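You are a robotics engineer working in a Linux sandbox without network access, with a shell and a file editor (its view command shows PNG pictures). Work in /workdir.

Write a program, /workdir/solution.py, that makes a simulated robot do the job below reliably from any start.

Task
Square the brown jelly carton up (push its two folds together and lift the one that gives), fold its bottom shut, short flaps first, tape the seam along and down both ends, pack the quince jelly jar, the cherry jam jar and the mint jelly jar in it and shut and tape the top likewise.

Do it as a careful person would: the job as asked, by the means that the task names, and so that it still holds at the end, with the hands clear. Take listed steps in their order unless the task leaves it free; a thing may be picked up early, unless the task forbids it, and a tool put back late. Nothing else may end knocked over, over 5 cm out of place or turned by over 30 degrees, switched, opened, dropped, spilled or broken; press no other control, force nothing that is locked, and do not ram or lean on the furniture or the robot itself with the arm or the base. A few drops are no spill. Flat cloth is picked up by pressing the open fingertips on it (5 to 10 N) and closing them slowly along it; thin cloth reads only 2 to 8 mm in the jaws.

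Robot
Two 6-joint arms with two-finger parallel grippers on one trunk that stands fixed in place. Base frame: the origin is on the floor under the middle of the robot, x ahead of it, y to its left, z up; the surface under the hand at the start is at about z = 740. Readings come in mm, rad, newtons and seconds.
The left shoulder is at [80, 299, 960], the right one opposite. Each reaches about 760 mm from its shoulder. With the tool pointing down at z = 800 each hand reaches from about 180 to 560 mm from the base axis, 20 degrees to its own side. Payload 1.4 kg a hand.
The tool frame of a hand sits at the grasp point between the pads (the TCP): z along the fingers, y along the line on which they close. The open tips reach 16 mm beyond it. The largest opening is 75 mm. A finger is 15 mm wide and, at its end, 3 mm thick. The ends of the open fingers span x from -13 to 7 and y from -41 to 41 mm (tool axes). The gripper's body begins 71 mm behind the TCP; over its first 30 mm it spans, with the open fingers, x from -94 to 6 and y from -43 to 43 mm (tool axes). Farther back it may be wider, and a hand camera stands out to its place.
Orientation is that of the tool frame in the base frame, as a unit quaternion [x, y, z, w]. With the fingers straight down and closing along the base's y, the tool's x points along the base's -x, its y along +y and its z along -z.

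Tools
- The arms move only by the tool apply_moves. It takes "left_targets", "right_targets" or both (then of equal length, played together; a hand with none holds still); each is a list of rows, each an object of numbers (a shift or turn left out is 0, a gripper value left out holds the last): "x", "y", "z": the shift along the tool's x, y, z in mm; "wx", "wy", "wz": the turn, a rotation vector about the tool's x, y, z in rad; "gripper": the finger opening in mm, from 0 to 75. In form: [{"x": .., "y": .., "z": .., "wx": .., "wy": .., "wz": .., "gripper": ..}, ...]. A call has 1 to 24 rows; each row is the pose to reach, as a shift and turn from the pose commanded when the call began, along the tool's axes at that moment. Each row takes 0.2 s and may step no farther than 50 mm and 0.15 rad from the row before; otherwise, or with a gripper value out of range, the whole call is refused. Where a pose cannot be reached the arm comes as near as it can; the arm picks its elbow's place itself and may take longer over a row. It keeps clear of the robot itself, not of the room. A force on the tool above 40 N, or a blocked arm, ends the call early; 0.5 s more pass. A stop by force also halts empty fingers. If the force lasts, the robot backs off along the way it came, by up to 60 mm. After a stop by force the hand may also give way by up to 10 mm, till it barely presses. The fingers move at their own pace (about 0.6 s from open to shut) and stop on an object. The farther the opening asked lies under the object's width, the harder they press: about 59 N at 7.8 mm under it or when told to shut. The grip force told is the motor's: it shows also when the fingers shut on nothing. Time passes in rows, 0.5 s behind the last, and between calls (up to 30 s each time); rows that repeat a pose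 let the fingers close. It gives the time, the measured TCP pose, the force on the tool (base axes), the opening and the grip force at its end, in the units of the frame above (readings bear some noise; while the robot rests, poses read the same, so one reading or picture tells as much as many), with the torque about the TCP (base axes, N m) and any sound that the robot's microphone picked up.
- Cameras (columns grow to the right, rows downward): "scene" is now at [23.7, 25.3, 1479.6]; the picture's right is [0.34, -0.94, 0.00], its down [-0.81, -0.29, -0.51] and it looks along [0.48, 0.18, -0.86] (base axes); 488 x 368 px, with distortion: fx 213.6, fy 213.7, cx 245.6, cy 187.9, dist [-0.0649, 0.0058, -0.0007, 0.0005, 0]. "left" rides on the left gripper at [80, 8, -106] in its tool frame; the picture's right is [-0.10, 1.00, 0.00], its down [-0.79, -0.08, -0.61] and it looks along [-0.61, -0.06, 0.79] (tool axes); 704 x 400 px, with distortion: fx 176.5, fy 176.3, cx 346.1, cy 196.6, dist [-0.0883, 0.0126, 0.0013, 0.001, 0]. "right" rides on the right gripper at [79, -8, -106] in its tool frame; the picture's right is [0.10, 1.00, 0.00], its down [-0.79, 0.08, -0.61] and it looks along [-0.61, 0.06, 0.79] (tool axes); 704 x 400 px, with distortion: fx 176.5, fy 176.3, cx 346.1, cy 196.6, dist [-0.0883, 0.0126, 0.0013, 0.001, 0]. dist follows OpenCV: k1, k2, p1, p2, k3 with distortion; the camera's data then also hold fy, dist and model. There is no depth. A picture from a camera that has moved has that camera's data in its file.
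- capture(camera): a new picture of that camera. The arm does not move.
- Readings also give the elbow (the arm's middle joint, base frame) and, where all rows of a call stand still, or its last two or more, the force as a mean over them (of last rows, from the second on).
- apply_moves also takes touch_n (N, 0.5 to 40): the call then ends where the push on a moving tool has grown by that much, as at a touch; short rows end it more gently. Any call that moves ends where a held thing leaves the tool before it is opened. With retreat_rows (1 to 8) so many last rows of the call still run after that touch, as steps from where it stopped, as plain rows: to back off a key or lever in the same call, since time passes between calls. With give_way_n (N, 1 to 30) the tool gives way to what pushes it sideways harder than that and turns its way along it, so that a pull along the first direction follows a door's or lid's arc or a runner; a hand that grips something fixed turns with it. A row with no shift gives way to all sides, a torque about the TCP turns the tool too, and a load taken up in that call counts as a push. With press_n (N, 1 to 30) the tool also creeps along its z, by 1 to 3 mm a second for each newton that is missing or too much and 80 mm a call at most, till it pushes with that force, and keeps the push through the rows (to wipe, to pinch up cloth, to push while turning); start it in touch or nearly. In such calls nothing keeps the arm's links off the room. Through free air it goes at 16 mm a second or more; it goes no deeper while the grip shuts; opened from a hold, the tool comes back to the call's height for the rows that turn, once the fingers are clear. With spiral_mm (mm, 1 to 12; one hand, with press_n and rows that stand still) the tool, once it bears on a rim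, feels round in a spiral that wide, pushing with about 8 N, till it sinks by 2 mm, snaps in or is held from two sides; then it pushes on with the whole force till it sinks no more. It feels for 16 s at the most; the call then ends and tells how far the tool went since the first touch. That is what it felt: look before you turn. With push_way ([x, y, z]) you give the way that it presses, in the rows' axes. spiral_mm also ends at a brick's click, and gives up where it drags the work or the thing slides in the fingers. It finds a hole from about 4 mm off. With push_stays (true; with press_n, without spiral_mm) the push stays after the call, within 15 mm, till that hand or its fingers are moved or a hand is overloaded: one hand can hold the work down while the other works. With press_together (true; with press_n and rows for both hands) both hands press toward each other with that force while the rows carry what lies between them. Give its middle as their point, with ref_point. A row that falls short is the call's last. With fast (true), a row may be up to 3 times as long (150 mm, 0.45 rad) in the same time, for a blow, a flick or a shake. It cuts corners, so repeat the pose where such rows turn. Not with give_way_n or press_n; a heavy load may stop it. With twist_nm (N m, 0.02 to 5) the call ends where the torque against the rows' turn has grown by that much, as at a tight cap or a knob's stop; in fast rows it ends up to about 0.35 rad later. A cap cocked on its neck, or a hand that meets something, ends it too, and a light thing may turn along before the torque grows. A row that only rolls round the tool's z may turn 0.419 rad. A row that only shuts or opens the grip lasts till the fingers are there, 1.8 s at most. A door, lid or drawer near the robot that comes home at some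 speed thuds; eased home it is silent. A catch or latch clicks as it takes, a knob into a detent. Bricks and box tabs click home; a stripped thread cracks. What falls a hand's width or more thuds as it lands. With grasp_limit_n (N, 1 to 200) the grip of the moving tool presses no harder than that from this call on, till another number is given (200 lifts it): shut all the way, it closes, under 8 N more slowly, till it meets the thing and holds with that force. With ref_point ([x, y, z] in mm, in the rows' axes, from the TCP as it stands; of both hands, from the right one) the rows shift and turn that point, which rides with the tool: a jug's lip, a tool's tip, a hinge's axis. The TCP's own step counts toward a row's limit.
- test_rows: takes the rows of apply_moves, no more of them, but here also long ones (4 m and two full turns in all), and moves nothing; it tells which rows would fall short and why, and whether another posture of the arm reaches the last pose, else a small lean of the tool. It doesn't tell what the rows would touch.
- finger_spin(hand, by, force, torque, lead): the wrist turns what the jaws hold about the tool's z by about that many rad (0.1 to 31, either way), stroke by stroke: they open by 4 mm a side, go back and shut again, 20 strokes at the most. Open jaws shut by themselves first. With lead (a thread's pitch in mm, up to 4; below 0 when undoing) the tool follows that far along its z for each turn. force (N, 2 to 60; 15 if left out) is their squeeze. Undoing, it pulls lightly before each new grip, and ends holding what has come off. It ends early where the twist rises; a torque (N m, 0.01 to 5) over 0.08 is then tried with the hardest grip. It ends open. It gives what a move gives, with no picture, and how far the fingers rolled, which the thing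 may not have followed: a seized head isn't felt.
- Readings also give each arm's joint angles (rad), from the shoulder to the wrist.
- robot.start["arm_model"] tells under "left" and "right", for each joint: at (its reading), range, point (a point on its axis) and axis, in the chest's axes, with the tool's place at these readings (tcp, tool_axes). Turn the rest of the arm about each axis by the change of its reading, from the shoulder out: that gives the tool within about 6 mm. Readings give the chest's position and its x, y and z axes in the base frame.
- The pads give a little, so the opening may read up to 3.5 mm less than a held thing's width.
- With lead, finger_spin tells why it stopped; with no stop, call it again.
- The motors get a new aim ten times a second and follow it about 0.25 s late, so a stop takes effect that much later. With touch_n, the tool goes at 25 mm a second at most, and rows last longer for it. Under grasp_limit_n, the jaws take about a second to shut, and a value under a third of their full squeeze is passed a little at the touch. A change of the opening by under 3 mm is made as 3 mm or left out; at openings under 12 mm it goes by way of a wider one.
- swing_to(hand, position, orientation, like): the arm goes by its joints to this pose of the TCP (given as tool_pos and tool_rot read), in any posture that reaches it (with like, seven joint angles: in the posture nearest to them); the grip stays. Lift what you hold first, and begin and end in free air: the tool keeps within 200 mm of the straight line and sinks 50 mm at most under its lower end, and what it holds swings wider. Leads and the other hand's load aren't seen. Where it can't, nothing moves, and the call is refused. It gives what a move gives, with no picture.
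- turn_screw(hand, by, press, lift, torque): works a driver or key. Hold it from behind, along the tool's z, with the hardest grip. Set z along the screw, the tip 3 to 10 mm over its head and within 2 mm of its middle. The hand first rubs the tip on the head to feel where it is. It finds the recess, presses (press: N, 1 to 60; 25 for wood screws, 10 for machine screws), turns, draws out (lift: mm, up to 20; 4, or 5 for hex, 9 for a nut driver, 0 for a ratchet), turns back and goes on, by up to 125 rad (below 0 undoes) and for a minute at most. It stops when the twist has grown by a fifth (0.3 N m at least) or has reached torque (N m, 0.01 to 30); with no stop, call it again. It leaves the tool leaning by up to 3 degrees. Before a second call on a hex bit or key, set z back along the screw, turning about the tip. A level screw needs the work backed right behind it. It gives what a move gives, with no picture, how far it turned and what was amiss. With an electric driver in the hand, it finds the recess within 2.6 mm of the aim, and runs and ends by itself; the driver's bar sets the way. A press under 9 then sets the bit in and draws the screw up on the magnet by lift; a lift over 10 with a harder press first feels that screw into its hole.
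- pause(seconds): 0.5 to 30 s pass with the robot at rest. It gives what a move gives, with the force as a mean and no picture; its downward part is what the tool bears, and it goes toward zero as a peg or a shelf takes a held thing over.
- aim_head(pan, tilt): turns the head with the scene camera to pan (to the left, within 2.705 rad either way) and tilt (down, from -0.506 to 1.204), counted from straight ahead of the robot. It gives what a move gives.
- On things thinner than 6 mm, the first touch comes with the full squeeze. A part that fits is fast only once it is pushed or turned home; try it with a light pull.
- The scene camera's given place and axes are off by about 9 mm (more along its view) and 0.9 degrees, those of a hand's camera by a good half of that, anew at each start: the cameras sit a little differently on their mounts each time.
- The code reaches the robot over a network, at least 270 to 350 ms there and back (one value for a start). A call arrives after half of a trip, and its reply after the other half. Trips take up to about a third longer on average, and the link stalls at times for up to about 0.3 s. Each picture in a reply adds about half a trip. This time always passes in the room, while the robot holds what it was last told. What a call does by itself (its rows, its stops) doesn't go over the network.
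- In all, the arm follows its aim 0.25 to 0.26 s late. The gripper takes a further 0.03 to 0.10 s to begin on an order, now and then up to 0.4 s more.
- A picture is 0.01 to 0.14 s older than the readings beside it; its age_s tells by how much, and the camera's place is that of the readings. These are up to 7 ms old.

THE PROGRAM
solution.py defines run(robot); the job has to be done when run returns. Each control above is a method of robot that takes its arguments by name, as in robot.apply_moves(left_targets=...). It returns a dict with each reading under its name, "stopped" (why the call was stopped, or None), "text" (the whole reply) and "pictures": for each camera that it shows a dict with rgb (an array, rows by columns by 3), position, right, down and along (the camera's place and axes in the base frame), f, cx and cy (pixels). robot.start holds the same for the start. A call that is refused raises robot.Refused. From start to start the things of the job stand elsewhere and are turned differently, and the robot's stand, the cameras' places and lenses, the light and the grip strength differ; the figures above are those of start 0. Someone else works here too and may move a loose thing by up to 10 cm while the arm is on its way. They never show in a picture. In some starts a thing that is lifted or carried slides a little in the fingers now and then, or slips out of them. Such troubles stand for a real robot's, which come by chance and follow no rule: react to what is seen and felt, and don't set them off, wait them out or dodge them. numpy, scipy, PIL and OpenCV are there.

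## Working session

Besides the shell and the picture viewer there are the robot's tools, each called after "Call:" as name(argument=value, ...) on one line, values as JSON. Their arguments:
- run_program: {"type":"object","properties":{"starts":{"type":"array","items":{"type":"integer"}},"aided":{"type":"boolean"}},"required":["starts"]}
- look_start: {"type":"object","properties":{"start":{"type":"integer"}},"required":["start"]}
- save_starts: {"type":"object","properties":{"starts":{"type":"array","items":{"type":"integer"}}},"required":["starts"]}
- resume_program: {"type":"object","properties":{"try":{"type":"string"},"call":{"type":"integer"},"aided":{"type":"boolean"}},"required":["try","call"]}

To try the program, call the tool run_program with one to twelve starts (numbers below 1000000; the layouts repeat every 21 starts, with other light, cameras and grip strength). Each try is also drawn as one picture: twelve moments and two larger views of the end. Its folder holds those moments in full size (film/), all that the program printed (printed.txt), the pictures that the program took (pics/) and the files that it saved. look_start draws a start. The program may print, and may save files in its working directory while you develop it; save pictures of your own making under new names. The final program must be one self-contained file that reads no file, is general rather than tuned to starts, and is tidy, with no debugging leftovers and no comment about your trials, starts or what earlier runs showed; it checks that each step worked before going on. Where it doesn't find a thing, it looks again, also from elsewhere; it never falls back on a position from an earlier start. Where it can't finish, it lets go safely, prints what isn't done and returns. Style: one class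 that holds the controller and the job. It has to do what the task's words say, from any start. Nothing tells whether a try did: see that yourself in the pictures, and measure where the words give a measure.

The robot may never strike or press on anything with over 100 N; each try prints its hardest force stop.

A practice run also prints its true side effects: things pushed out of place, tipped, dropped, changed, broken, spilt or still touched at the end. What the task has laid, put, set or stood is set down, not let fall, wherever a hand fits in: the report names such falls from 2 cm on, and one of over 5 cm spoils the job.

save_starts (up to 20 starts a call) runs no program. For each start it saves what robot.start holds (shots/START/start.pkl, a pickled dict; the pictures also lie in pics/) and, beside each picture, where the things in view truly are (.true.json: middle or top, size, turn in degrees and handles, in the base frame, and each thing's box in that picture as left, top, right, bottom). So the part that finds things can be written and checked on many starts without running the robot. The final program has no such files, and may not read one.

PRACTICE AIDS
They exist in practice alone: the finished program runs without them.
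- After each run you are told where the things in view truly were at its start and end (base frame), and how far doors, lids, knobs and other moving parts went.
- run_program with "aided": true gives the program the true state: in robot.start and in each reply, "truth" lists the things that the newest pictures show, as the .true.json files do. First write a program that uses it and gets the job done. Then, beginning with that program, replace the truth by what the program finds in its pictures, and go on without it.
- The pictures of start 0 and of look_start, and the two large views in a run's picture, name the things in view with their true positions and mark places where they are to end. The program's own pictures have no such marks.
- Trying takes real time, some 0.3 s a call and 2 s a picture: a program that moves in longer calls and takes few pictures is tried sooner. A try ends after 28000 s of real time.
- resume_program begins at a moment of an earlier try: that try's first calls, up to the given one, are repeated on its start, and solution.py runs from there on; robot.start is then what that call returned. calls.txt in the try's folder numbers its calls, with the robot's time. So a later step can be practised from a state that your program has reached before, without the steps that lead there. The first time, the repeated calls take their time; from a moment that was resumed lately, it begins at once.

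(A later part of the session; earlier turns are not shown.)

```bash
cd /workdir && cat src/e_steps.py
```

```text
    # ------------------------------------------------------------ jars

    def grasp(self, hand, at, slope, height, skip=None):
        """The best way to grip a jar standing there with the fingers leaning so, and the room that it leaves."""
        outward, turns = bearing(at - FOOT[hand]), np.arange(-100, 101, 20)
        ways = [Way(level(at, height), leaning(heading(outward + by), slope), 75) for by in turns]
        rooms = self.room(hand, [[way, backed(way, 35), backed(way, 25, 65)] for way in ways], skip)
        k = np.argmax(np.minimum(rooms, 22) - np.abs(turns) / 10)
        return ways[k], rooms[k]

    def take_jar(self, hand, name, way):
        """Picks a jar up, after looking at it again from just short of the grip if the hand doesn't hide it."""
        self.travel(hand, backed(way, 25, 65))
        at, upright = self.jars[name], way.R[2, 2] < -0.9
        for view in map(self.look, (hand, 'scene') if way.R[2, 2] < -0.8 else ('scene',)):
            shifts = [jar.at - at for jar in find_jars(view, at, 60) if norm(jar.at - at) < 25]
            if shifts and view.name == hand:
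                at = at + (shifts[0] if upright else (shifts[0] @ way.R[:, 1]) * way.R[:, 1])
            if shifts:
                break
        else:
            if upright or in_sight(view, at):
                raise RuntimeError('the jar is not where it was')
        self.pick(hand, way._replace(p=level(at, way.p[2])), 35, 52, jar_balls(at), JAR_WEIGHT, at - 38 * UP)

    def shift_jar(self, name, costs):
        """Carries a jar to the cheapest free cell of the map that a hand can take it to."""
        at = self.jars[name]
        taken = ball_distance(self.things(name), GRID + 30 * UP) < 62
        taken |= (panel_distance(self.panels(), GRID + 30 * UP) < 60) | (self.free < 50)
        costs = np.where(taken, np.inf, costs + 150 * self.hidden + 0.1 * norm(GRID - at))[::2, ::2]
        grips = [(hand, slope, TABLE + 45 + slope / 5) for slope in (0, 20, 35, 48, 58) for hand in HANDS]
        grips = [(grip, way) for grip in grips for way, room in [self.grasp(grip[0], at, *grip[1:], name)] if room > 8]
        for k in np.argsort(costs, None)[:np.isfinite(costs).sum()]:
            spot = GRID[::2, ::2].reshape(-1, 3)[k]
            for (hand, slope, height), way in grips:
                if abs(norm((spot - FOOT[hand])[:2]) - 330 - 4.5 * slope) < 150:
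                    end, room = self.grasp(hand, spot, slope, height, name)
                    if room > 12:
                        self.take_jar(hand, name, way)
                        del self.jars[name]
                        try:
                            return self.put(hand, end)
                        finally:
                            self.jars[name] = level(spot, JAR_TOP)
        raise RuntimeError('there is nowhere to put a jar')

    def in_the_way(self, points):
        """How deep points lie in the space that hands and carton sweep."""
        x, y, _ = np.moveaxis(points - self.site, -1, 0)
        return np.maximum(np.minimum(155 - np.abs(x - 420), 470 - np.abs(y - 10)),
                          np.minimum(220 - np.abs(x - 420), 190 - np.abs(y)))

    def clear_jars(self):
        """Takes the jars out of the way of the work, the flat carton's way to its place included."""
        states = [self.carton]
        while self.stance == 'lying' and self.carton[WALL_ANGLE] < 5 and self.next_slide(states[-1]).any():
            states += list(states[-1] + np.linspace(0.25, 1, 4)[:, None] * self.next_slide(states[-1]))

        def depth(points):
            swept = np.min([panel_distance(carton_panels(self.stance, state), points) for state in states], 0)
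            kept = ball_distance(gun_balls(*self.gun_stand), points + 29 * UP)
            return np.max([self.in_the_way(points), 55 - swept, 70 - kept], 0)

        for _ in range(3 * len(SLOTS)):
            names = [name for name, at in self.jars.items() if depth(level(at, TABLE)) > 0]
            if not names:
                return
            costs = np.where(depth(GRID) > -10, 1e4 + depth(GRID), 0) + np.maximum(REACH - 380, 0)
            self.shift_jar(min(names, key=lambda name: self.on_map(REACH, self.jars[name])), costs)
            self.park()
        raise RuntimeError('the jars stay in the way')

    def pack(self, name):
        """Stands a jar in the carton; one that is far off is first brought nearer."""
        along, across, slope = SLOTS[name]
        self.park()
        self.locate()
        self.find_jars()
        for _ in range(3):
            (way, room), hand = max(((self.grasp(hand, self.jars[name], -slope, JAR_TOP - 4, name), hand)
                                     for hand in HANDS), key=lambda found: found[0][1])
            if room > 10:
                break
            self.shift_jar(name, np.maximum(REACH - 360, 0) + 1e3 * (panel_distance(self.panels(), GRID) < 130))
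            self.park()
        else:
            raise RuntimeError('a jar is out of reach')
        middle, d, i = self.carton_frame()

        def inside(place, z, slope, grip=None):
            return Way(level(middle + place * d + across * i, z), leaning(-d, -slope), grip)

        self.take_jar(hand, name, way)
        origin = self.jars.pop(name)
        try:
            self.travel(hand, inside(10, 1003, -18))
            self.confirm()
            first = min(along, 62) if not 0 < along < 60 else 15
            self.follow(hand, inside(15, 940, -5), inside(first, 900, slope), step=25)
            self.settle(hand)
            self.follow(hand, inside(first, 828, slope), inside(along, 828, slope), step=18)
            self.release(hand, inside(along, 814 if along > 0 else 811, slope, 61))
        except RuntimeError:
            self.jars[name] = origin
            raise
        self.packed.append(name)
        self.follow(hand, inside(along, 880, slope), inside(10, 960, -12), inside(10, 1000, -18), step=30)

    # ------------------------------------------------------------ squaring up

    def next_slide(self, state):
        """The next change that takes the flat carton toward its place: first shifts, then turns."""
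        miss = np.r_[self.site[:2] + (418, -28) - state[:2], wrap(-90 - state[2]), np.zeros(9)]
        if norm(miss[:2]) < 12 and abs(miss[2]) < 4:
            return 0 * miss
        miss[2] = np.clip(miss[2], -70, 70) if norm(miss[:2]) < 70 else 0
        return miss

    def slide(self):
        """Slides the flat carton to its place under the fingertips: one hand shifts it, both hands turn it."""
        for _ in range(7):
            self.take_stock()
            change = self.next_slide(self.carton)
            if not change.any():
                return
            states = self.carton + np.linspace(0, 1, 7)[:, None] * change
            if change[2]:
                offset = vec(135 * sin(states[3, 2]), 105 * cos(states[3, 2]), 0)
                stages = [{hand: fingertip(level(state, TABLE + 9) + SIDE[hand] * turn(UP, state[2]) @ offset,
                                           leaning(EX, 11), 0, -7 * UP) for hand in HANDS} for state in states]
            else:
                plans = []
                for hand, place, toward, slope in product(HANDS, (-100, 0, 100), range(0, 360, 30), (0, 15, 30)):
                    ways = [fingertip(level(state, TABLE + 9) + place * heading(state[2]),
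                                      leaning(heading(toward), slope), 75, -12 * UP) for state in states]
                    plans.append((hand, abs(place) / 20 + slope / 5, [backed(ways[0], 50), *ways, backed(ways[-1], 50)]))
                hand, ways = self.best(plans)
                stages = [{hand: way} for way in ways[1:-1]]
            self.approach(raised(stages[0], 50))
            self.move(raised(stages[0], 12))
            self.move(raised(stages[0], 0), stages[0], step=4)
            self.expect('lying', states[-1])
            self.move(*stages[1:], step=12)
            self.move(raised(stages[-1], 0), raised(stages[-1], 50))
        raise RuntimeError('the flat carton does not slide to its place')

    def best(self, plans, skip='carton'):
        """Of plans, each a hand, a cost and ways, the cheapest that leaves enough room."""
        rated = []
        for hand in {plan[0] for plan in plans}:
            own = [plan for plan in plans if plan[0] == hand]
            rooms = self.room(hand, [ways for _, _, ways in own], skip)
            rated += [(min(room, 40) - cost, hand, ways) for room, (_, cost, ways) in zip(rooms, own) if room > 0]
        if not rated:
            raise RuntimeError('no hand reaches there')
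        return max(rated, key=lambda plan: plan[0])[1:]

    def approach(self, ways):
        """Brings the hands to their first ways, and looks whether the carton is still there."""
        for hand, way in ways.items():
            self.travel(hand, way)
        self.confirm()

    def sheared(self, angle):
        """The lying carton's state if its walls are turned to this angle and the lowest stays put."""
        state = self.carton
        state[:2] += 75 * (cos(angle) - cos(state[WALL_ANGLE])) * heading(state[2])[:2]
        state[WALL_ANGLE] = angle
        return state

    def lower_folds(self):
        """The left and the right edge of the wall that the carton lies on, and the direction between them."""
        u = heading(self.carton[2])
        middle = carton_middle('lying', self.sheared(0)) - 75 * u
        return middle - 110 * u, middle + 110 * u, u

    def pop_open(self):
        """Pushes the two folds together and lifts the one that gives."""
        self.take_stock()
        if self.carton[WALL_ANGLE] > 25:
            return
        if self.carton[WALL_ANGLE] < 5:
            self.slide()
        left, right, u = self.lower_folds()
        camera, start = cross(u, UP), self.carton[WALL_ANGLE]

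        def folds(angle, push, radius=151, out=1, gap=0):
            tip = hinged(right, -u, angle - 90, radius + gap, out - 3.5)[0]
            return {'left': fingertip(left - (1 + gap) * u - 2 * UP, edgewise(u, 50, camera), 0, push * u - 2 * UP),
                    'right': fingertip(tip, edgewise(-u, 50, camera), 0, -push * u)}

        self.approach(raised(folds(start, 0, gap=18), 40))
        self.move(raised(folds(start - 0.5, 0, gap=18), 0), step=8)
        most = 18 + 3 * self.tries
        self.move(folds(start - 0.5, 0), folds(start - 0.5, 3), folds(start - 0.5, 10), step=6)
        self.move(*[folds(max(angle, start), push) for angle, push in (
            (6, 12), (6, 15), (6, most), (7, most), (8, most), (10, most - 1), (15, most - 3), (22, 12), (32, 9))],
            folds(45, 6, 148, 3), folds(55, 4, 145, 4), folds(70, 3, 140, 5), step=15)
        self.move(folds(55, 0, 140, 10), folds(42, 0, 140, 45))
        self.guesses += [('lying', self.sheared(angle)) for angle in (15, 60)]
        self.expect('lying', self.sheared(42))
        self.move(raised(self.goal, 30, 40))
        self.park()
        self.locate()
        if self.carton[WALL_ANGLE] < 25:
            raise RuntimeError('the carton stays flat')

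    def square_up(self):
        """Bends the walls well past square, the upper fold between the jaws, so that they spring back to square."""
        self.take_stock()
        start = self.carton[WALL_ANGLE]
        if start > 80:
            return
        left, right, u = self.lower_folds()
        camera = cross(u, UP)

        def fork(angle, down=0, over=0, out=0):
            _, along, outward = hinged(right, -u, angle - 90, 0)
            tip = right + 150 * along + (3 / sin(angle / 2) - 12 / np.tan(np.radians(angle / 2)) + out) * unit(along + u)
            return fingertip(tip, edgewise(-u, min(62, 90 - angle / 2), camera), 24, -down * along - over * outward)

        def stop(back, up, slope=58):
            return fingertip(left - back * u + up * UP, edgewise(u, slope, camera))

        self.approach({'left': stop(25, 35), 'right': fork(start, out=55)})
        self.move({'left': stop(14, 0), 'right': fork(start, out=20)}, {'left': stop(4, 0), 'right': fork(start)}, step=10)
        self.follow('right', *[fork(a, 1, min(3, 1 + (a - start) / 20)) for a in np.linspace(start, 80, 6)],
                    *[fork(a, 4, 3) for a in (90, 98, 106)])
        self.follow('left', stop(105, 25), stop(200, 70, 35))
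        most = min(146 + 4 * self.tries, 154)
        self.follow('right', *[fork(a, 3.5, np.interp(a, [114, 146], [3, 5.5])) for a in np.linspace(114, most, 6)])
        self.follow('right', *[fork(a, 2, (a - 90) / 20) for a in (130, 120, 110, 100, 90)], fork(88), fork(86, out=50))
        self.guesses += [('lying', self.sheared(angle)) for angle in (60, 75)]
        self.expect('lying', self.sheared(86))
        self.park()
        self.locate()
        if self.carton[WALL_ANGLE] < 80:
            raise RuntimeError('the carton springs back')

    # ------------------------------------------------------------ turning and moving the carton

    def tip_over(self, inward, reach, grip, roll, start, top, end):
        """Takes the carton between the open hands and turns its top away from the robot by a quarter."""
        def hold(at, share=0, gap=0, force=8, line=-EY):
            angle = roll + 90 * share
            tilt = min(18, np.degrees(np.arcsin(min(1, 0.225 / abs(cos(angle))))))
            return clamp(at, line, reach + gap, angle, tilt + gap / 3, grip, force)

        self.approach(hold(start + 15 * UP, 0, 28, 0, inward))
        self.move(*[hold(start, 0, gap, force, inward) for gap, force in ((22, 0), (0, 0), (0, 8))], step=10)
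        above = vec(start[0], end[1], top)
        self.move(hold(start + 10 * UP, line=inward), hold(above),
                  *[hold(above + share * (level(end, top) - above), share) for share in np.linspace(0, 1, 16)[1:]],
                  hold(end + 15 * UP, 1), step=15)
        self.move(hold(end - 2 * UP, 1), step=4)
        self.move(hold(end, 1, 0, 0), hold(end, 1, 8, 0), hold(end, 0.85, 26, 0), step=10)

    def stand_up(self):
        """Stands the square carton on its top flaps, bottom up."""
        self.take_stock()
        if self.stance == 'lying':
            middle, d, _ = self.carton_frame()
            end = self.site + vec(390, 0, 866)
            self.tip_over(d, 114, 60, -55, middle, 905, end)
            self.expect('stilted', np.r_[end[:2], 90, 90, np.zeros(8)])
            self.park()
            self.locate()
        if self.stance != 'stilted':
            raise RuntimeError('the carton has not turned')

    def drag(self, x, y, yaw):
        """Pinches a long flap's edge and draws the standing carton to a place."""
        for _ in range(4):
            self.park()
            self.locate()
            change = np.r_[self.site[:2] + (x, y) - self.carton[:2], yaw - self.carton[2], np.zeros(9)]
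            if norm(change[:2]) < 14 and abs(change[2]) < 5:
                return
            height, plans = STANCES[self.stance][1] + LONG_HINGE + FLAP - 23, []
< truncated lines 282-283 >
                            leaning(way_round * heading(state[2]), slope), 45)
                        for state in self.carton + np.linspace(0, 1, 7)[:, None] * change]
                plans.append((hand, abs(place) / 20, [backed(ways[0], 55), *ways, backed(ways[-1], 55)]))
            hand, ways = self.best(plans)
            self.approach({hand: ways[0]})
            self.follow(hand, ways[1])
            self.follow(hand, *[ways[1]._replace(grip=0)] * 2, grasp_limit_n=30)
            self.expect(self.stance, self.carton + change)
            self.follow(hand, *[backed(way, 3)._replace(grip=0) for way in ways[1:-1]], ways[-2]._replace(grip=0),
                        step=18, swing=0.08)
            self.follow(hand, ways[-2], ways[-2], ways[-1], grasp_limit_n=200)
        raise RuntimeError('the carton does not follow to its place')

    def turn_upright(self):
        """Turns the carton in two quarter turns onto its taped bottom."""
        self.take_stock()
        if self.stance == 'stilted':
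            if abs(self.carton[2] - 180) > 6:
                middle = carton_middle(self.stance, self.carton)
                self.approach(clamp(middle + 20 * UP, -EY, 150, 0, 27, 75))
                self.move(*[clamp(middle, -EY, reach, 0, 27, 75, force)
                            for reach, force in ((132, 0), (82, 0), (82, 3), (82, 3), (82, 0), (110, 0))], step=10)
                self.expect('stilted', np.r_[self.carton[:2], 180, self.carton[3:]])
                self.locate()
            middle, _, i = self.carton_frame()
            end = self.site + vec(420, 0, 853)
            self.tip_over(i, 80, 40, -50, middle, 925, end)
            self.expect('on end', np.r_[end[:2], -90, 90, np.zeros(4), np.full(4, 90)])
            self.locate()
        if self.stance == 'on end':
            middle, d, i = self.carton_frame()
            end = self.site + vec(345, 0, 806)
            self.tip_over(d, 80, 40, -42, middle - 14 * i, 885, end)
            self.expect('upright', np.r_[end[:2], 180, 90, np.full(4, 90), np.zeros(4)])
            self.park()
            self.locate()
        if self.stance != 'upright':
            raise RuntimeError('the carton has not turned')

    # ------------------------------------------------------------ flaps

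    def read_flaps(self, flaps, least, most):
        view = self.look('scene')
        for flap in flaps:
            self.estimate[CARTON[8 + flap]] = flap_angle(view, self.stance, self.carton, flap, least, most)
        return self.carton[8:][list(flaps)]

    def fold_short_flaps(self):
        self.drag(395, 0, 90)
        middle, d, _ = self.carton_frame()

        def push(left, left_force, right, right_force, out=0):
            ways = {}
            for hand, angle, force in (('left', left, left_force), ('right', right, right_force)):
                inward = -SIDE[hand] * d
                tip, _, outward = hinged(middle + SHORT_HINGE * UP - HALF_LENGTH * inward, inward, angle, 55, out)
                slope = np.interp(angle, [0, 90, 98, 150], [60, 45, 35, 20])
                ways[hand] = fingertip(tip, leaning(inward, slope), 20, -force * outward)
            return ways

        start, crease = self.carton[[9, 11]], CREASE[self.stance]
        self.approach(push(start[0], 0, start[1], 0, 45))
        self.move(push(start[0], 0, start[1], 0, 15), *[push(*row) for row in FOLD + crease if row[0] >= start.min()])
        self.reading = self.robot.pause(seconds=5)
        self.move(*[push(*row) for row in crease[::-1]], *[push(a, 0, a, 0) for a in (80, 60, 45)], push(45, 0, 45, 0, 40))
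        self.estimate[CARTON[[9, 11]]] = 90 if self.stance == 'stilted' else 62, 90
        self.park()
        self.locate()
        if (self.read_flaps((1, 3), 0, 110) < (76 if self.stance == 'stilted' else 45, 76)).any():
            raise RuntimeError('a short flap springs back')

    def long_flap(self, hand):
        """A hand's work on the long flap on its side: its push is corrected by how far the fingertip lags."""
        middle, d, i = self.carton_frame()
        inward = SIDE[hand] * i
        hinge = middle + LONG_HINGE * UP - HALF_WIDTH * inward + (50 if hand == 'right' and self.packed else 35) * d
        return SimpleNamespace(hand=hand, hinge=hinge, inward=inward, toward=heading(-65 * SIDE[hand]), push=0, pull=0)

    def on_flap(self, flap, angle, out=0, force=None):
        flap.tip, flap.along, flap.outward = hinged(flap.hinge, flap.inward, angle, 55, out)
        if force is None:
            force = NONE if out else flap.pull * flap.along - (7.7 * min(angle / 21, 1) + flap.push) * flap.outward
        return fingertip(flap.tip, leaning(flap.toward, np.interp(angle, [0, 90], [70, 52])), 0, force)

    def fold_long(self, flaps, beside=lambda angle: {}):
        """Folds long flaps level; beside gives the way of a hand that meanwhile holds something down."""
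        self.move({flap.hand: self.on_flap(flap, 0, 8) for flap in flaps})
        for angle in (0, 8, 16, 26, 38, 50, 62, 74, 85):
            self.move({**{flap.hand: self.on_flap(flap, angle) for flap in flaps}, **beside(angle)})
            for flap in flaps:
                lag = flap.tip - self.felt(flap.hand)
                flap.push = np.clip(flap.push - 0.18 * lag @ flap.outward, -3, 5)
                flap.pull = np.clip(flap.pull + 0.18 * lag @ flap.along, -1.2, 1.2)
        self.move({flap.hand: self.on_flap(flap, 90, force=-9 * UP) for flap in flaps})

    def fold_in_turn(self, left, right):
        """Folds the long flaps one by one, as the near short flap has to be held down on the jars."""
        middle, d, i = self.carton_frame()

        def near(angle, force=0, out=0, sideways=0):
            tip, _, outward = hinged(middle + SHORT_HINGE * UP + HALF_LENGTH * d - 30 * i, -d, angle, 34, out)
            return fingertip(tip, leaning(-d, np.interp(angle, [55, 90], [35, 15])), 0, sideways * i - force * outward)

        def brace(angle):
            return 4 * min(1, angle / 16) * cos(angle)

        def holding(angle):
            slope, force = (np.interp(angle, [50, 74], ends) for ends in ((33, 52), (20, 9)))
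            return fingertip(tip, leaning(right.toward, slope), 0, -force * UP - brace(angle) * (angle < 55) * i)

        self.approach({'left': near(55, 0, 70), 'right': self.on_flap(right, 0, 50)})
        self.follow('left', near(55, 0, 10), near(62, 2), near(75, 6), near(90, 10), near(98, 20), step=12)
        self.fold_long([right], lambda angle: {'left': near(98, 20, 0, brace(angle))})
        tip, outside = self.felt('right'), self.on_flap(left, 0, 50)
        self.follow('left', near(98), near(90, 0, 115), backed(outside, 70), outside)
        self.follow('right', fingertip(tip, leaning(right.toward, 44), 0, -11 * UP), holding(0))
        self.fold_long([left], lambda angle: {'right': holding(angle)})

    def fold_long_flaps(self):
        """Folds both long flaps. The left hand then spreads its fingers over the two, and the right one is free."""
        left, right = map(self.long_flap, HANDS)
        if self.packed:
            self.fold_in_turn(left, right)
        else:
            self.approach({flap.hand: self.on_flap(flap, 0, 40) for flap in (left, right)})
            self.fold_long([left, right])
        tip = self.felt('left')

        def spread(opening, roll, force, shared=0, slope=50):
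            R = turn(left.toward, roll) @ leaning(left.toward, slope)
            way = fingertip(tip - opening / 2 * R[:, 1], R, opening, -force * UP)
            return way._replace(point=TIP + opening / 2 * (1 - shared) * EY)

        self.follow('left', *[spread(opening, -6, 9) for opening in (0, 12, 24, 36, 48, 56, 56)], spread(56, 0, 9),
                    spread(56, 0, 12, 0.7))
        at = self.felt('right')
        self.follow('right', *[fingertip(at - out * right.inward + up * UP, leaning(right.toward, 52))
                               for out, up in ((0, 0), (20, 25), (130, 100))])
        self.follow('left', spread(56, 0, 13, 1, 40), spread(56, 0, 18, 1, 28))
        self.estimate[CARTON[UPPER_FLAPS]] = 90

    # ------------------------------------------------------------ taping

    def choose_gun_stand(self):
        """Finds a pose for the gun, out of the way of the work, from which it can be taken with the grip for taping."""
        spots = GRID[::2, ::2][((self.free > 55) & (norm((GRID - FOOT['right'])[..., :2]) < 600))[::2, ::2]]
        poses = [(level(spot, GUN_HEIGHT), lying_axes(yaw)) for spot in spots for yaw in range(-60, 121, 15)]
        balls = np.array([gun_balls(*pose)[:, :3] for pose in poses])
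        costs = np.maximum(self.in_the_way(balls).max(1), 0) + np.maximum(35 - self.on_map(self.table, balls), 0).mean(1)
        poses = [(poses[k], costs[k]) for k in np.argsort(costs)[:1500]]
        grips = [on_gun(*pose, TAPING_GRIP) for pose, _ in poses]
        rooms = self.room('right', [[grip, backed(grip, 35, 65)] for grip in grips], 'all')
        k = np.argmax(np.minimum(rooms, 25) - 1e3 * (rooms < 5) - [cost for _, cost in poses])
        if rooms[k] < 5:
            raise RuntimeError('there is no place for the tape gun')
        self.gun_stand = poses[k][0]

    def take_gun(self, grip):
        """Looks at the gun again from above the grip, and picks it up."""
        self.travel('right', backed(on_gun(*self.gun, grip), 35, 65))
        handle = self.gun[0] + self.gun[1] @ HANDLE
        for camera in ('right', 'scene'):
            guns = [gun for gun in find_gun(self.look(camera), handle, 90) if gun.axes[2, 2] == self.gun[1][2, 2]]
            if guns and norm(guns[0].at - self.gun[0]) < 25:
                break
        else:
            raise RuntimeError('the tape gun is not where it was')
        at, axes = self.gun = guns[0].at, guns[0].axes
        self.pick('right', on_gun(at, axes, grip), 200, 22, gun_balls(at, axes), GUN_WEIGHT, at + axes @ GUN_BALANCE)

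    def carry_gun(self, at, axes):
        self.find_gun()
        if norm(at - self.gun[0]) < 25 and angle_between(axes, self.gun[1]) < 0.2:
            return
        plans = []
        for place, slope, ahead in product((-50, -75, -100), (-30, -15, 0, 15, 30, 45), (False, True)):
            ways = [on_gun(*pose, gun_grip(place, slope, ahead)) for pose in (self.gun, (at, axes))]
            plans.append(('right', abs(slope) / 5 - place / 10, ways + [backed(way, 35, 65) for way in ways]))
        start, end = self.best(plans, 'gun')[1][:2]
        self.take_gun(start._replace(p=(start.p - self.gun[0]) @ self.gun[1], R=self.gun[1].T @ start.R))
        self.put_gun(end, (at, axes))

    def put_gun(self, way, pose):
        self.gun = None
        try:
            self.put('right', way)
        finally:
            self.gun = pose
        self.park('right')

    def seal(self):
        """Folds the long flaps, and tapes up the far end, along the seam and down the near end."""
        self.take_stock()
        self.carry_gun(*self.gun_stand)
        middle, d, i = self.carton_frame()
        top, drift = middle + 52 * UP, np.zeros(3)
        lever = (ROLLER - TAPING_GRIP.p) @ TAPING_GRIP.R

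        def roll(along, up, tilt, ahead=0, down=0):
            axes = rolling_axes(d, tilt)
            way = on_gun(top + along * d + up * UP + drift - axes @ ROLLER, axes, TAPING_GRIP)
            return way._replace(grip=None, force=ahead * d - down * UP, point=lever)

        def run(rows, steer=False):
            for group in [[row] for row in rows] if steer else [rows]:
                self.follow('right', *[roll(*row) for row in group], step=5, swing=0.06)
                if steer:
                    lag = top + group[0][0] * d + group[0][1] * UP - self.felt('right', lever)
                    drift[:] += 0.6 * np.clip(lag - (lag @ d) * d * bool(group[0][3]), -10, 10)

        def beside(up, force=NONE):
            return fingertip(top + (2.5 + up) * UP - 52 * i + 20 * d, leaning(heading(-105), 45), 0, force)

        self.fold_long_flaps()
        self.take_gun(TAPING_GRIP)
        origin, self.gun = self.gun, None
        try:
            self.travel('right', roll(-180, -45, -4))
            self.follow('right', roll(-158, -60, -8), step=12)
            run(RUN_UP, True)
            run(FIRST_END)
            held = self.goal['left']
            self.follow('left', backed(held, 0), backed(held, 25), beside(25), beside(2), beside(0, -18 * UP), step=12)
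            run(SEAM)
            run(OVER_EDGE, True)
            self.follow('left', beside(0, 3 * d - 19 * UP))
            run(LAST_END)
            for tilt in (34, 28):
                run([(125, -62, tilt, -5, 0)])
            run([(150, -62, 30), (170, -50, 30)])
            self.follow('left', beside(0), beside(30))
            self.park('left')
        except RuntimeError:
            self.gun = origin
            raise
        self.put_gun(on_gun(*origin, TAPING_GRIP), origin)

    # ------------------------------------------------------------ the whole job

    def steps(self):
        return [('find the carton', self.find_flat_carton), ('calibrate', self.calibrate),
                ('find the jars and the tape gun', self.survey), ('find a place for the tape gun', self.choose_gun_stand),
                ('make room', self.slide), ('lay the tape gun ready', lambda: self.carry_gun(*self.gun_stand)),
                ('calibrate there', self.calibrate),
                ('open the carton', self.pop_open), ('square it up', self.square_up), ('turn it bottom up', self.stand_up),
                ("fold the bottom's short flaps", self.fold_short_flaps), ('set it for taping', self.drag, 437, 10, 150),
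                ('shut and tape the bottom', self.seal),
                ('turn the carton upright', self.turn_upright),
                *[(f'pack the {name} jar', self.pack, name) for name in SLOTS],
                ("fold the top's short flaps", self.fold_short_flaps), ('set it for taping', self.drag, 450, 10, 150),
                ('shut and tape the top', self.seal), ('put the tape gun back', lambda: self.carry_gun(*self.gun_home)),
                ('take the hands clear', self.park)]

    def attempt(self, step, *arguments):
        """Tries a step a few times, and tells what went wrong last if it never works."""
        for self.tries in range(4):
            try:
                step(*arguments)
                return None
            except (RuntimeError, self.robot.Refused) as trouble:
                last = trouble
            try:
                self.withdraw()
            except (RuntimeError, self.robot.Refused) as trouble:
                last = trouble
        return last

    def work(self):
        steps = self.steps()
        for k, (_, *step) in enumerate(steps):
            trouble = self.attempt(*step)
            if trouble:
                print(f'Gave up, as {trouble}. Not done:', '; '.join(words for words, *_ in steps[k:]))
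                return


def run(robot):
    CartonPacker(robot).work()
```

```bash
cd /workdir && cat src/d_job.py
```

```text
# ---------------------------------------------------------------- the job

PARK = {hand: Way(vec(280, 430 * SIDE[hand], 1000), leaning(EX, 0)) for hand in HANDS}
HEAD_POLE = vec(*[(0, 0, z, 50) for z in range(900, 1500, 60)])
LEVERS = vec(450, 400, 350, 250, 200, 150)      # mm / rad, to compare the lengths of moves
FRICTION = vec(0.4, 0.5, 0.5, 0.2, 0.07, 0.07)  # N m, of the joints
GRID = plan_view(vec(500, 0), 800, 10, TABLE)
REACH = np.min([norm((GRID - FOOT[hand])[..., :2]) for hand in HANDS], 0)
TAPING_GRIP = gun_grip(-50, 20, True)
# Each jar's place along and across the carton and the fingers' lean. One end stays free for its flap to dip into.
SLOTS = {'quince': (76, -23, 10), 'cherry': (46, 24, 4), 'mint': (-4, -18, 0)}
# Angle and push on the left and on the right short flap. They are bent well past level, as they spring back.
FOLD = [(a, push, a, push) for a, push in ((0, 0), (10, 2), (20, 4), (35, 5), (50, 5), (70, 5), (90, 5))]
CREASE = {'stilted': [(a, 3.5, a, 3.5) for a in (110, 125, 140, 150)],
          'upright': [(98, 6, 100, 5)] + [(98, 12, a, 5) for a in (105, 120, 135, 148)]}
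# The roller's place along the seam and above the carton, the gun's tilt, and its push along the seam and down.
RUN_UP = [(-150, -60, -8, 0, 0), (-140, -60, -8, 0, 0), (-132, -60, -8, 0, 0)]
FIRST_END = [(-125, -60, -8, 1, 0), (-125, -60, -8, 5, 0), (-125, -8, -8, 5, 0), (-125, -6, -8, 0, 0),
             (-128, 18, -6, 0, 0), (-102, 18, 0, 0, 0), (-102, 13, 0, 0, 1), (-102, 13, 0, 0, 5), (-48, 13, 5, 0, 5)]
SEAM = [(-20, 13, 12, 0, 5), (10, 13, 22, 0, 5), (50, 13, 35, 0, 5), (85, 13, 46, 0, 5), (106, 13, 52, 0, 5),
        (107, 13, 52, 0, 0), (110, 17, 54, 0, 0)]
OVER_EDGE = [(133, 15, 54, 0, 0), (133, -14, 54, 0, 0), (125, -14, 54, -1, 0)]
LAST_END = [(125, -14, 54, -5, 0), (125, -62, 54, -5, 0), (125, -62, 46, -5, 0), (125, -62, 40, -5, 0)]


class CartonPacker:
    """Controls the arms and does the job. A step that goes wrong raises RuntimeError and is begun again."""

    def __init__(self, robot):
        self.robot, self.reading = robot, robot.start
        self.random = np.random.default_rng(0)
        self.estimate, self.covariance = np.zeros(len(SPREAD)), np.diag(SPREAD ** 2)
        self.mounts = {'scene': (NONE, np.eye(3))}
        for hand in HANDS:
            view, (p, R) = make_view(robot.start['pictures'][hand]), chain(hand, self.joints(hand))[:2]
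            self.mounts[hand] = (view.eye - p) @ R, R.T @ view.axes
        self.held = dict.fromkeys(HANDS)
        self.command, self.goal, self.bias, self.in_step = {}, {}, {}, {}
        self.rest()
        self.stance, self.guesses, self.pictures = 'lying', [], {}
        self.floor = JAR_TOP + 15
        self.site = self.table = self.free = self.hidden = self.gun = self.gun_home = self.gun_stand = None
        self.jars, self.packed, self.tries = {}, [], 0

    # ------------------------------------------------------------ moving

    def joints(self, hand):
        return np.delete(self.reading[hand + '_joint angles'], 2).astype(float)

    def opening(self, hand):
        return self.reading[hand + '_grip_width']

    def errors(self, hand):
        return self.estimate[PARTS[hand]]

    def loads(self, hand):
        return self.held[hand].loads if self.held[hand] else []

    def balls(self, hand, q, opening):
        held = self.held[hand].balls if self.held[hand] else ()
        return arm_balls(true_chain(hand, self.errors(hand), q, self.loads(hand)), opening, held)

    def solve(self, hand, p, R, forces=()):
        return true_solve(hand, self.errors(hand), p, R, [*self.loads(hand), *forces])

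    def rest(self, hands=HANDS):
        """Takes the measured poses for the commanded ones, as the robot does when it stops."""
        for hand in hands:
            self.command[hand], self.bias[hand], self.in_step[hand] = self.joints(hand), np.zeros(6), False
            self.goal[hand] = Way(*true_chain(hand, self.errors(hand), self.joints(hand), self.loads(hand))[:2])

    def aim(self, hand, q, forces=()):
        """The command under which the soft joints come to these angles."""
        lag = torques(hand, q, [*self.loads(hand), *forces]) / STIFFNESS
        return np.clip(q - lag + self.bias[hand], LOWER + 0.01, UPPER - 0.01)

    def play(self, tracks, **options):
        """Runs through each hand's list of joint commands and openings."""
        rows, last = {hand: [] for hand in tracks}, dict(self.command)
        for points in zip(*tracks.values()):
            count = max(row_count(hand, last[hand], q) for hand, (q, _) in zip(tracks, points))
            for hand, (q, grip) in zip(tracks, points):
                rows[hand] += [(angles, grip) for angles in np.linspace(last[hand], q, count + 1)[1:]]
                last[hand] = q
        for first in range(0, max(map(len, rows.values())), 20):
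            targets = {}
            for hand in rows:
                p0, R0 = chain(hand, self.command[hand])[:2]
                targets[hand + '_targets'] = listed = []
                for self.command[hand], grip in rows[hand][first:first + 20]:
                    p, R = chain(hand, self.command[hand])[:2]
                    row = dict(zip(('x', 'y', 'z', 'wx', 'wy', 'wz'), np.r_[(p - p0) @ R0, rotvec(R0.T @ R)].tolist()))
                    listed.append(row if grip is None else dict(row, gripper=float(grip)))
            self.reading, self.pictures = self.robot.apply_moves(**targets, **options), {}
            if self.reading['stopped'] or 'out of reach' in self.reading['text']:
                self.rest(HANDS if self.reading['stopped'] else rows)
                raise RuntimeError(self.reading['stopped'] or 'a pose was out of reach')

    def move(self, *stages, step=36, swing=0.12, **options):
        """Moves in straight lines through stages, each of which gives a way for the same hands."""
        tracks, last = {hand: [] for hand in stages[0]}, self.goal
        for stage in stages:
            count = max(max(norm(way.p - last[hand].p) / step, angle_between(way.R, last[hand].R) / swing, 1)
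                        for hand, way in stage.items())
            for share, hand in product(np.linspace(0, 1, int(np.ceil(count)) + 1)[1:], stage):
                p, R, forces = between(last[hand], stage[hand], share)
                q, margin = self.solve(hand, p, R, forces)
                if margin < -0.1:
                    raise RuntimeError('a pose is out of reach')
                tracks[hand].append((self.aim(hand, q, forces), stage[hand].grip))
            last = stage
        self.goal.update(last)
        self.play(tracks, **options)

    def follow(self, hand, *ways, **options):
        self.move(*[{hand: way} for way in ways], **options)

    def settle(self, hand):
        """Takes out most of the lag that friction has left."""
        self.bias[hand] += 0.7 * (self.solve(hand, *self.goal[hand][:2])[0] - self.joints(hand))
        self.follow(hand, self.goal[hand])

    def felt(self, hand, point=TIP):
        """Where a point of the hand is, given the force on it that the joints' lag shows."""
        q, loads = self.joints(hand), self.loads(hand)
        torque = STIFFNESS * (q - self.command[hand]) - torques(hand, q, loads)
        slopes = np.array([torques(hand, q, [(point, axis)]) / FRICTION for axis in np.eye(3)])
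        force = np.linalg.lstsq(slopes.T, torque / FRICTION, rcond=None)[0]
        p, R = true_chain(hand, self.errors(hand), q, [*loads, (point, force)])[:2]
        return p + R @ point

    # ------------------------------------------------------------ finding a free path

    def things(self, skip=None):
        """Balls that cover the loose things on the table."""
        balls = {name: jar_balls(at) for name, at in self.jars.items()} | ({'gun': gun_balls(*self.gun)} if self.gun else {})
        return np.concatenate([HEAD_POLE] + [balls[name] for name in balls if skip not in (name, 'all')])

    def clearance(self, hand, q, opening, skip=None):
        """The least distance from the arm at these joint angles to anything else."""
        centres, radii = self.balls(hand, q, opening)
        other = np.column_stack(self.balls(OTHER[hand], self.joints(OTHER[hand]), self.opening(OTHER[hand])))
        x, y, z = np.moveaxis(centres, -1, 0)
        gaps = [z - self.floor, ball_distance(self.things(skip), centres), ball_distance(other, centres) - 10]
        if skip not in ('carton', 'all'):
            gaps.append(panel_distance(self.panels(), centres))
        gaps.append(np.maximum(560 - np.abs(y), 0 if self.table is None else self.on_map(self.table, centres)))
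        gaps = np.min(gaps, 0) - radii
        base = np.hypot(np.maximum(x - 130, 0), np.maximum(z - 900, 0)) - radii
        own = norm(centres[..., :-8, None, :] - centres[..., None, -3:, :]) - radii[:-8, None] - radii[-3:]
        return np.min([gaps.min(-1), base[..., :-4].min(-1), own.min((-1, -2))], 0)

    def room(self, hand, options, skip=None):
        """For each list of ways, how far it keeps from things and, at 100 mm a rad, from the joints' limits."""
        q, margin = self.solve(hand, *(np.array([[way[k] for way in ways] for ways in options]) for k in (0, 1)))
        room = 100 * margin.min(1)
        if (room > 0).any():
            clearance = self.clearance(hand, q[room > 0], options[0][0].grip, skip).min(1)
            room[room > 0] = np.minimum(room[room > 0], 2 * clearance + 10)
        return room

    def route(self, hand, start, end, opening):
        """Joint angles to pass through from start to end: the shortest free path among nodes scattered near both."""
        ends = np.array([start, end])
        p, R = chain(hand, ends)[:2]
        near = np.minimum(self.clearance(hand, ends, opening), 15) - 3
        nodes = [ends, [solve(hand, *PARK[hand][:2])[0]]]
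        for up, back, out in product((0, 60, 130), (0, 70), (0, 120)):
            nodes.append(solve(hand, p + up * UP - back * R[..., 2] + out * SIDE[hand] * EY, R)[0])
        nodes = np.concatenate(nodes)
        swung = np.c_[nodes[np.arange(len(nodes)) % 2 ^ 1, 0], nodes[:, 1:]]
        nodes = np.r_[nodes, swung, np.tile(nodes, (4, 1)) + self.random.normal(0, 0.25, (4 * len(nodes), 6))]

        def free(q):
            away = norm(((q[:, None] - ends) * LEVERS))
            return self.clearance(hand, q, opening) > np.minimum((near + 0.1 * away).min(1), 15)

        usable = free(nodes) & (nodes > LOWER + 0.05).all(1) & (nodes < UPPER - 0.05).all(1) & (nodes[:, 2] > 0.45)
        nodes = np.r_[ends, nodes[2:][usable[2:]]]
        lengths, checked = norm((nodes[:, None] - nodes) * LEVERS) + 60, set()
        for _ in range(1500):
            before, path = dijkstra(lengths, indices=0, return_predecessors=True)[1], [1]
            while path[0] > 0:
                path.insert(0, before[path[0]])
            if path[0] < 0:
                break
            for a, b in set(zip(path, path[1:])) - checked:
                if not free(np.linspace(nodes[a], nodes[b], int(lengths[a, b] / 20))).all():
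                    lengths[a, b] = lengths[b, a] = np.inf
                    break
                checked.add((a, b))
            else:
                return nodes[path[1:]]
        raise RuntimeError('there is no free path')

    def travel(self, hand, way):
        """Goes through free air to a way."""
        start = self.solve(hand, *self.goal[hand][:2])[0]
        end, margin = self.solve(hand, way.p, way.R)
        if margin < -0.1:
            raise RuntimeError('a pose is out of reach')
        nodes = self.route(hand, start, end, max(self.opening(hand), way.grip or 0))
        self.goal[hand], self.bias[hand] = way, np.zeros(6)
        self.play({hand: [(self.aim(hand, q), way.grip) for q in nodes]})

    def park(self, *hands):
        """Takes the hands out of the way, and there renews a commanded pose that a stop has left uncertain."""
        for hand in hands or HANDS:
            if norm(self.goal[hand].p - PARK[hand].p) > 1:
                self.travel(hand, PARK[hand])
            if not self.in_step[hand]:
                p, R = chain(hand, self.command[hand])[:2]
                self.reading = self.robot.swing_to(hand=hand, position=p.tolist(),
                                                   orientation=Rotation.from_matrix(R).as_quat().tolist())
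                self.in_step[hand] = True

    # ------------------------------------------------------------ holding things

    def pick(self, hand, way, squeeze, width, balls, weight, balance):
        """Goes to a grip, closes on a thing of the given width and lifts it."""
        self.follow(hand, backed(way, 0, 52), step=15)
        self.settle(hand)
        self.follow(hand, way, step=11)
        self.follow(hand, *[way._replace(grip=0)] * 2, grasp_limit_n=squeeze)
        if abs(self.opening(hand) - width) > 5:
            raise RuntimeError('the grip missed')
        self.held[hand] = SimpleNamespace(origin=way, balls=np.c_[(balls[:, :3] - way.p) @ way.R, balls[:, 3]],
                                          loads=[((balance - way.p) @ way.R, -weight * UP)])
        self.follow(hand, backed(way._replace(grip=None), 35), step=15)

    def release(self, hand, way):
        """Lets the held thing down the last bit of the way and opens."""
        self.follow(hand, backed(way._replace(grip=None), 14), step=15)
        self.held[hand].loads = []
        self.follow(hand, way._replace(grip=None), step=6)
        self.follow(hand, way, way, grasp_limit_n=200)
        self.held[hand] = None

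    def put(self, hand, way):
        self.travel(hand, backed(way._replace(grip=None), 35))
        self.release(hand, way)
        self.follow(hand, backed(way, 25, 65))

    def withdraw(self):
        """Puts back what is held, and takes the hands off whatever they touch."""
        for hand in HANDS:
            if self.opening(hand) < 10:
                self.held[hand] = None
        self.move(raised(self.goal, 0))
        for hand in sorted(HANDS, key=lambda hand: self.held[hand] is not None):
            if self.held[hand]:
                self.put(hand, self.held[hand].origin)
            elif self.clearance(hand, self.joints(hand), self.opening(hand)) < 10:
                way = self.goal[hand]._replace(grip=min(75, self.opening(hand) + 15))
                self.follow(hand, way, backed(way, 10, 50), step=20, grasp_limit_n=200)
        self.park()

    # ------------------------------------------------------------ looking

    def look(self, name):
        """A camera's view; a new picture is taken if the robot has moved since the last."""
        if name not in self.pictures:
            if name != 'scene':
                self.reading = self.robot.pause(seconds=0.5)
            self.pictures[name] = view = make_view(self.robot.capture(camera=name)['pictures'][name])
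            view.name, view.told = name, (view.eye, view.axes)
            view.arms = {hand: (self.joints(hand), self.opening(hand)) for hand in HANDS}
            if name != 'scene':
                view.q, view.loads = self.joints(name), self.loads(name)
        return self.placed(self.pictures[name])

    def placed(self, view):
        """The view with its camera, and the parts of the robot that may be in its way, as now calibrated."""
        view.mount = self.mounts[view.name]
        place_camera(view, self.estimate)
        balls = np.concatenate([np.column_stack(self.balls(hand, *view.arms[hand]))[:8 if hand == view.name else None]
                                for hand in HANDS])
        view.balls = balls[:, :3], balls[:, 3]
        return view

    def viewpoints(self, hand, target, count):
        """Well spread ways from which the hand's camera sees the target, in an order that keeps the moves short."""
        q = self.random.uniform((-0.6, -0.3, 0.7, -1.35, 0.3, -1.85), (1.3, 1.1, 2.4, 1.35, 2.8, 1.85), (40000, 6))
        p, R = true_chain(hand, self.errors(hand), q)[:2]
        eye = p + R @ self.mounts[hand][0]
        good = (dot(unit(target - eye), R[..., 2]) > cos(22)) & (eye[:, 2] > 920) & (norm(target - eye) < 480)
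        good &= (p[:, 2] > 880) & (SIDE[hand] * p[:, 1] > -120)
        good[good] = self.clearance(hand, q[good], 75) > 25
        if not good.any():
            raise RuntimeError('there is no place to look from')
        q, p, R, chosen = q[good], p[good], R[good], [0]
        while len(chosen) < count:
            chosen.append(norm(q[:, None] - q[chosen]).min(1).argmax())
        last = self.joints(hand)
        while chosen:
            k = chosen.pop(norm((q[chosen] - last) * LEVERS).argmin())
            last = q[k]
            yield Way(p[k], R[k], 75)

    def views(self, target):
        """Views from the parked robot, and after them, for as long as more are asked for, from elsewhere."""
        self.park()
        for name in ('scene', *HANDS):
            yield self.look(name)
        for hand in HANDS:
            for way in self.viewpoints(hand, level(target, TABLE) + 120 * SIDE[hand] * EY, 3):
                self.travel(hand, way)
                yield self.look(hand)
            yield self.look('scene')
            self.park(hand)

    @property
    def carton(self):
        return self.estimate[CARTON]

    def panels(self):
        return carton_panels(self.stance, self.carton)

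    def carton_frame(self):
        """The carton's middle, and the level directions along and across it."""
        return carton_middle(self.stance, self.carton), heading(self.carton[2]), heading(self.carton[2] + 90)

    def expect(self, stance, state):
        """Believes the carton to be in a new state. The old one stays a guess until it has been seen."""
        self.guesses.append((self.stance, self.carton))
        self.stance, self.estimate[CARTON] = stance, state

    def fit(self, view, stance, state):
        estimate, spread = self.estimate.copy(), np.zeros(len(SPREAD))
        estimate[CARTON], spread[CARTON] = state, np.r_[15, 15, 5, 5, np.full(8, 3)]
        if stance == 'lying' and state[WALL_ANGLE] < 5:
            estimate[CARTON[WALL_ANGLE]], spread[CARTON[WALL_ANGLE:]] = FLAT, 0
        estimate, _, share = refine(self.placed(view), stance, estimate, np.diag(spread ** 2))
        return share, stance, estimate[CARTON]

    def measure(self, view):
        """The best fit of the carton to a view, looked for farther off if it isn't where it is thought to be."""
        fits = [self.fit(view, self.stance, self.carton)]
        if fits[0][0] < 0.75:
            blob, turns = carton_blob(self.placed(view)), np.arange(-90, 90, 10)[:, None] * (np.arange(12) == 2)
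            for stance, state in [(self.stance, self.carton), *self.guesses]:
                laid = max((overlay(view, blob, stance, state + by) for by in turns), key=lambda found: found[0])[1]
                fits += [self.fit(view, stance, guess) for guess in (state, laid)]
        return max(fits, key=lambda fit: fit[0])

    def locate(self):
        """Measures the carton with the scene camera; failing that, with the hands parked and from elsewhere."""
        share, stance, state = self.measure(self.look('scene'))
        views = self.views(self.carton)
        while share < 0.6:
            view = next(views, None)
            if view is None:
                raise RuntimeError('the carton is not to be seen')
            share, stance, state = self.measure(view)
        self.stance, self.estimate[CARTON], self.guesses = stance, state, []

    def confirm(self):
        """Makes sure that the carton has stayed put while the hands came."""
        share, _, state = self.measure(self.look('scene'))
        if share > 0.5 and (norm(state[:2] - self.carton[:2]) > 8 or abs(state[2] - self.carton[2]) > 4):
            self.estimate[CARTON] = state
            raise RuntimeError('the carton has moved')

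    def find_flat_carton(self):
        """Finds the flat carton, and by its slots which way round it lies."""
        self.park()
        self.reading, self.pictures = self.robot.aim_head(pan=0, tilt=1.0), {}
        self.estimate[CARTON] = np.r_[450, 0, -90, FLAT, np.zeros(8)]
        self.locate()
        view, turned = self.look('scene'), self.carton + 180 * (np.arange(12) == 2)
        if slot_depth(view, turned) > slot_depth(view, self.carton):
            self.estimate[CARTON] = turned
            self.locate()

    def calibrate(self):
        """Finds the errors of arms and cameras from many views of the flat carton."""
        for hand in HANDS:
            self.locate()
            views = [self.look('scene')]
            for way in self.viewpoints(hand, carton_middle('lying', self.carton), 7):
                self.travel(hand, way)
                views.append(self.look(hand))
            self.park(hand)
            self.confirm()
            self.mounts[hand] = camera_mount(views[1:])
            before, covariance, fitting = self.estimate, self.covariance.copy(), 0
            covariance[CARTON] = covariance[:, CARTON] = 0
            covariance[CARTON[:3], CARTON[:3]] = vec(20, 20, 6) ** 2
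            for view in views:
                *update, share = refine(self.placed(view), 'lying', self.estimate, covariance)
                if share > 0.55:
                    (self.estimate, covariance), fitting = update, fitting + 1
            if fitting < 6:
                self.estimate = before
                raise RuntimeError('the views of the carton disagree')
            self.covariance = covariance
            self.follow(hand, PARK[hand])

    def on_map(self, image, points):
        cells = np.clip(np.round((points - GRID[0, 0]) / 10).astype(int), 0, len(GRID) - 1)
        return image[cells[..., 0], cells[..., 1]]

    def survey(self):
        """Maps the table, finds the things on it, and chooses places for the work and for the gun."""
        views = self.views(self.carton)
        bare = np.any([bare_table(next(views), GRID) for _ in range(3)], 0) & (GRID[..., 0] > 180)
        bare = cv2.morphologyEx(bare.astype(np.uint8), cv2.MORPH_OPEN, np.ones((5, 5), np.uint8))
        covered = panel_distance(self.panels(), GRID) < 30
        labels = cv2.connectedComponents(bare | covered)[1]
        bare = (bare > 0) & (labels == self.on_map(labels, level(self.carton, TABLE)))
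        if not bare.any():
            raise RuntimeError('the table is not to be seen')
        hull = cv2.fillConvexPoly(np.zeros(bare.shape, np.uint8), cv2.convexHull(np.argwhere(bare)[:, ::-1]), 1)
        self.table = 10 * cv2.distanceTransform(hull, cv2.DIST_L2, 5)
        self.find_jars()
        self.find_gun()
        covered |= ball_distance(self.things(), GRID + 25 * UP) < 40
        self.free = 10 * cv2.distanceTransform(hull & (bare | covered), cv2.DIST_L2, 5)
        self.hidden = ~in_sight(self.look('scene'), GRID + 72 * UP)
        sites = GRID[self.table >= min(125, self.table.max())]
        self.site = sites[norm(sites - vec(390, 0, TABLE)).argmin()] - vec(390, 0, TABLE)
        self.floor, self.gun_home = TABLE, self.gun

    def find_jars(self):
        """Finds the jars that aren't packed; tells them apart at first by colour, later by where they last were."""
        names, finds = [name for name in SLOTS if name not in self.packed], []

        def known(group):
            return any(norm(group[0].at - at) < 25 for at in self.jars.values())

        for count, view in enumerate(self.views(vec(450, 0)) if names else ()):
            finds += [jar for jar in find_jars(view, vec(480, 0), 650) if jar.slant < 2.3
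                      and self.on_map(self.table, jar.at) > 15 and panel_distance(self.panels(), jar.at - 30 * UP) > 24]
            groups, left = [], sorted(finds, key=lambda jar: jar.slant)
            while left:
                groups.append([jar for jar in left if norm(jar.at - left[0].at) < 35])
                left = [jar for jar in left if norm(jar.at - left[0].at) >= 35]
            groups = [group for group in groups if known(group) or count >= 2 and len(group) > 1]
            groups = sorted(groups, key=lambda group: -known(group) - sum(jar.score for jar in group))[:len(names)]
            if len(groups) == len(names):
                break
        else:
            if names:
                raise RuntimeError('a jar is not to be seen')
            return
        places = np.array([group[0].at for group in groups])
        if self.jars:
            costs = norm(np.array([self.jars[name] for name in names])[:, None] - places)
        else:
            green, orange = np.array([np.median([(jar.green, jar.orange) for jar in group], 0) for group in groups]).T
            costs = np.array([-orange, 0 * orange, -1e4 * green])
        self.jars = dict(zip(names, places[linear_sum_assignment(costs)[1]]))
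        self.park()

    def find_gun(self):
        for view in self.views(vec(500, -300)):
            guns = find_gun(view, vec(550, -250), 600)
            if guns:
                gun = max(guns, key=lambda gun: gun.score)
                self.gun = gun.at, gun.axes
                return self.park()
        raise RuntimeError('the tape gun is not to be seen')

    def take_stock(self):
        """Finds everything again, and clears away jars that stand in the way."""
        self.park()
        self.locate()
        self.find_jars()
        self.find_gun()
        self.clear_jars()
```

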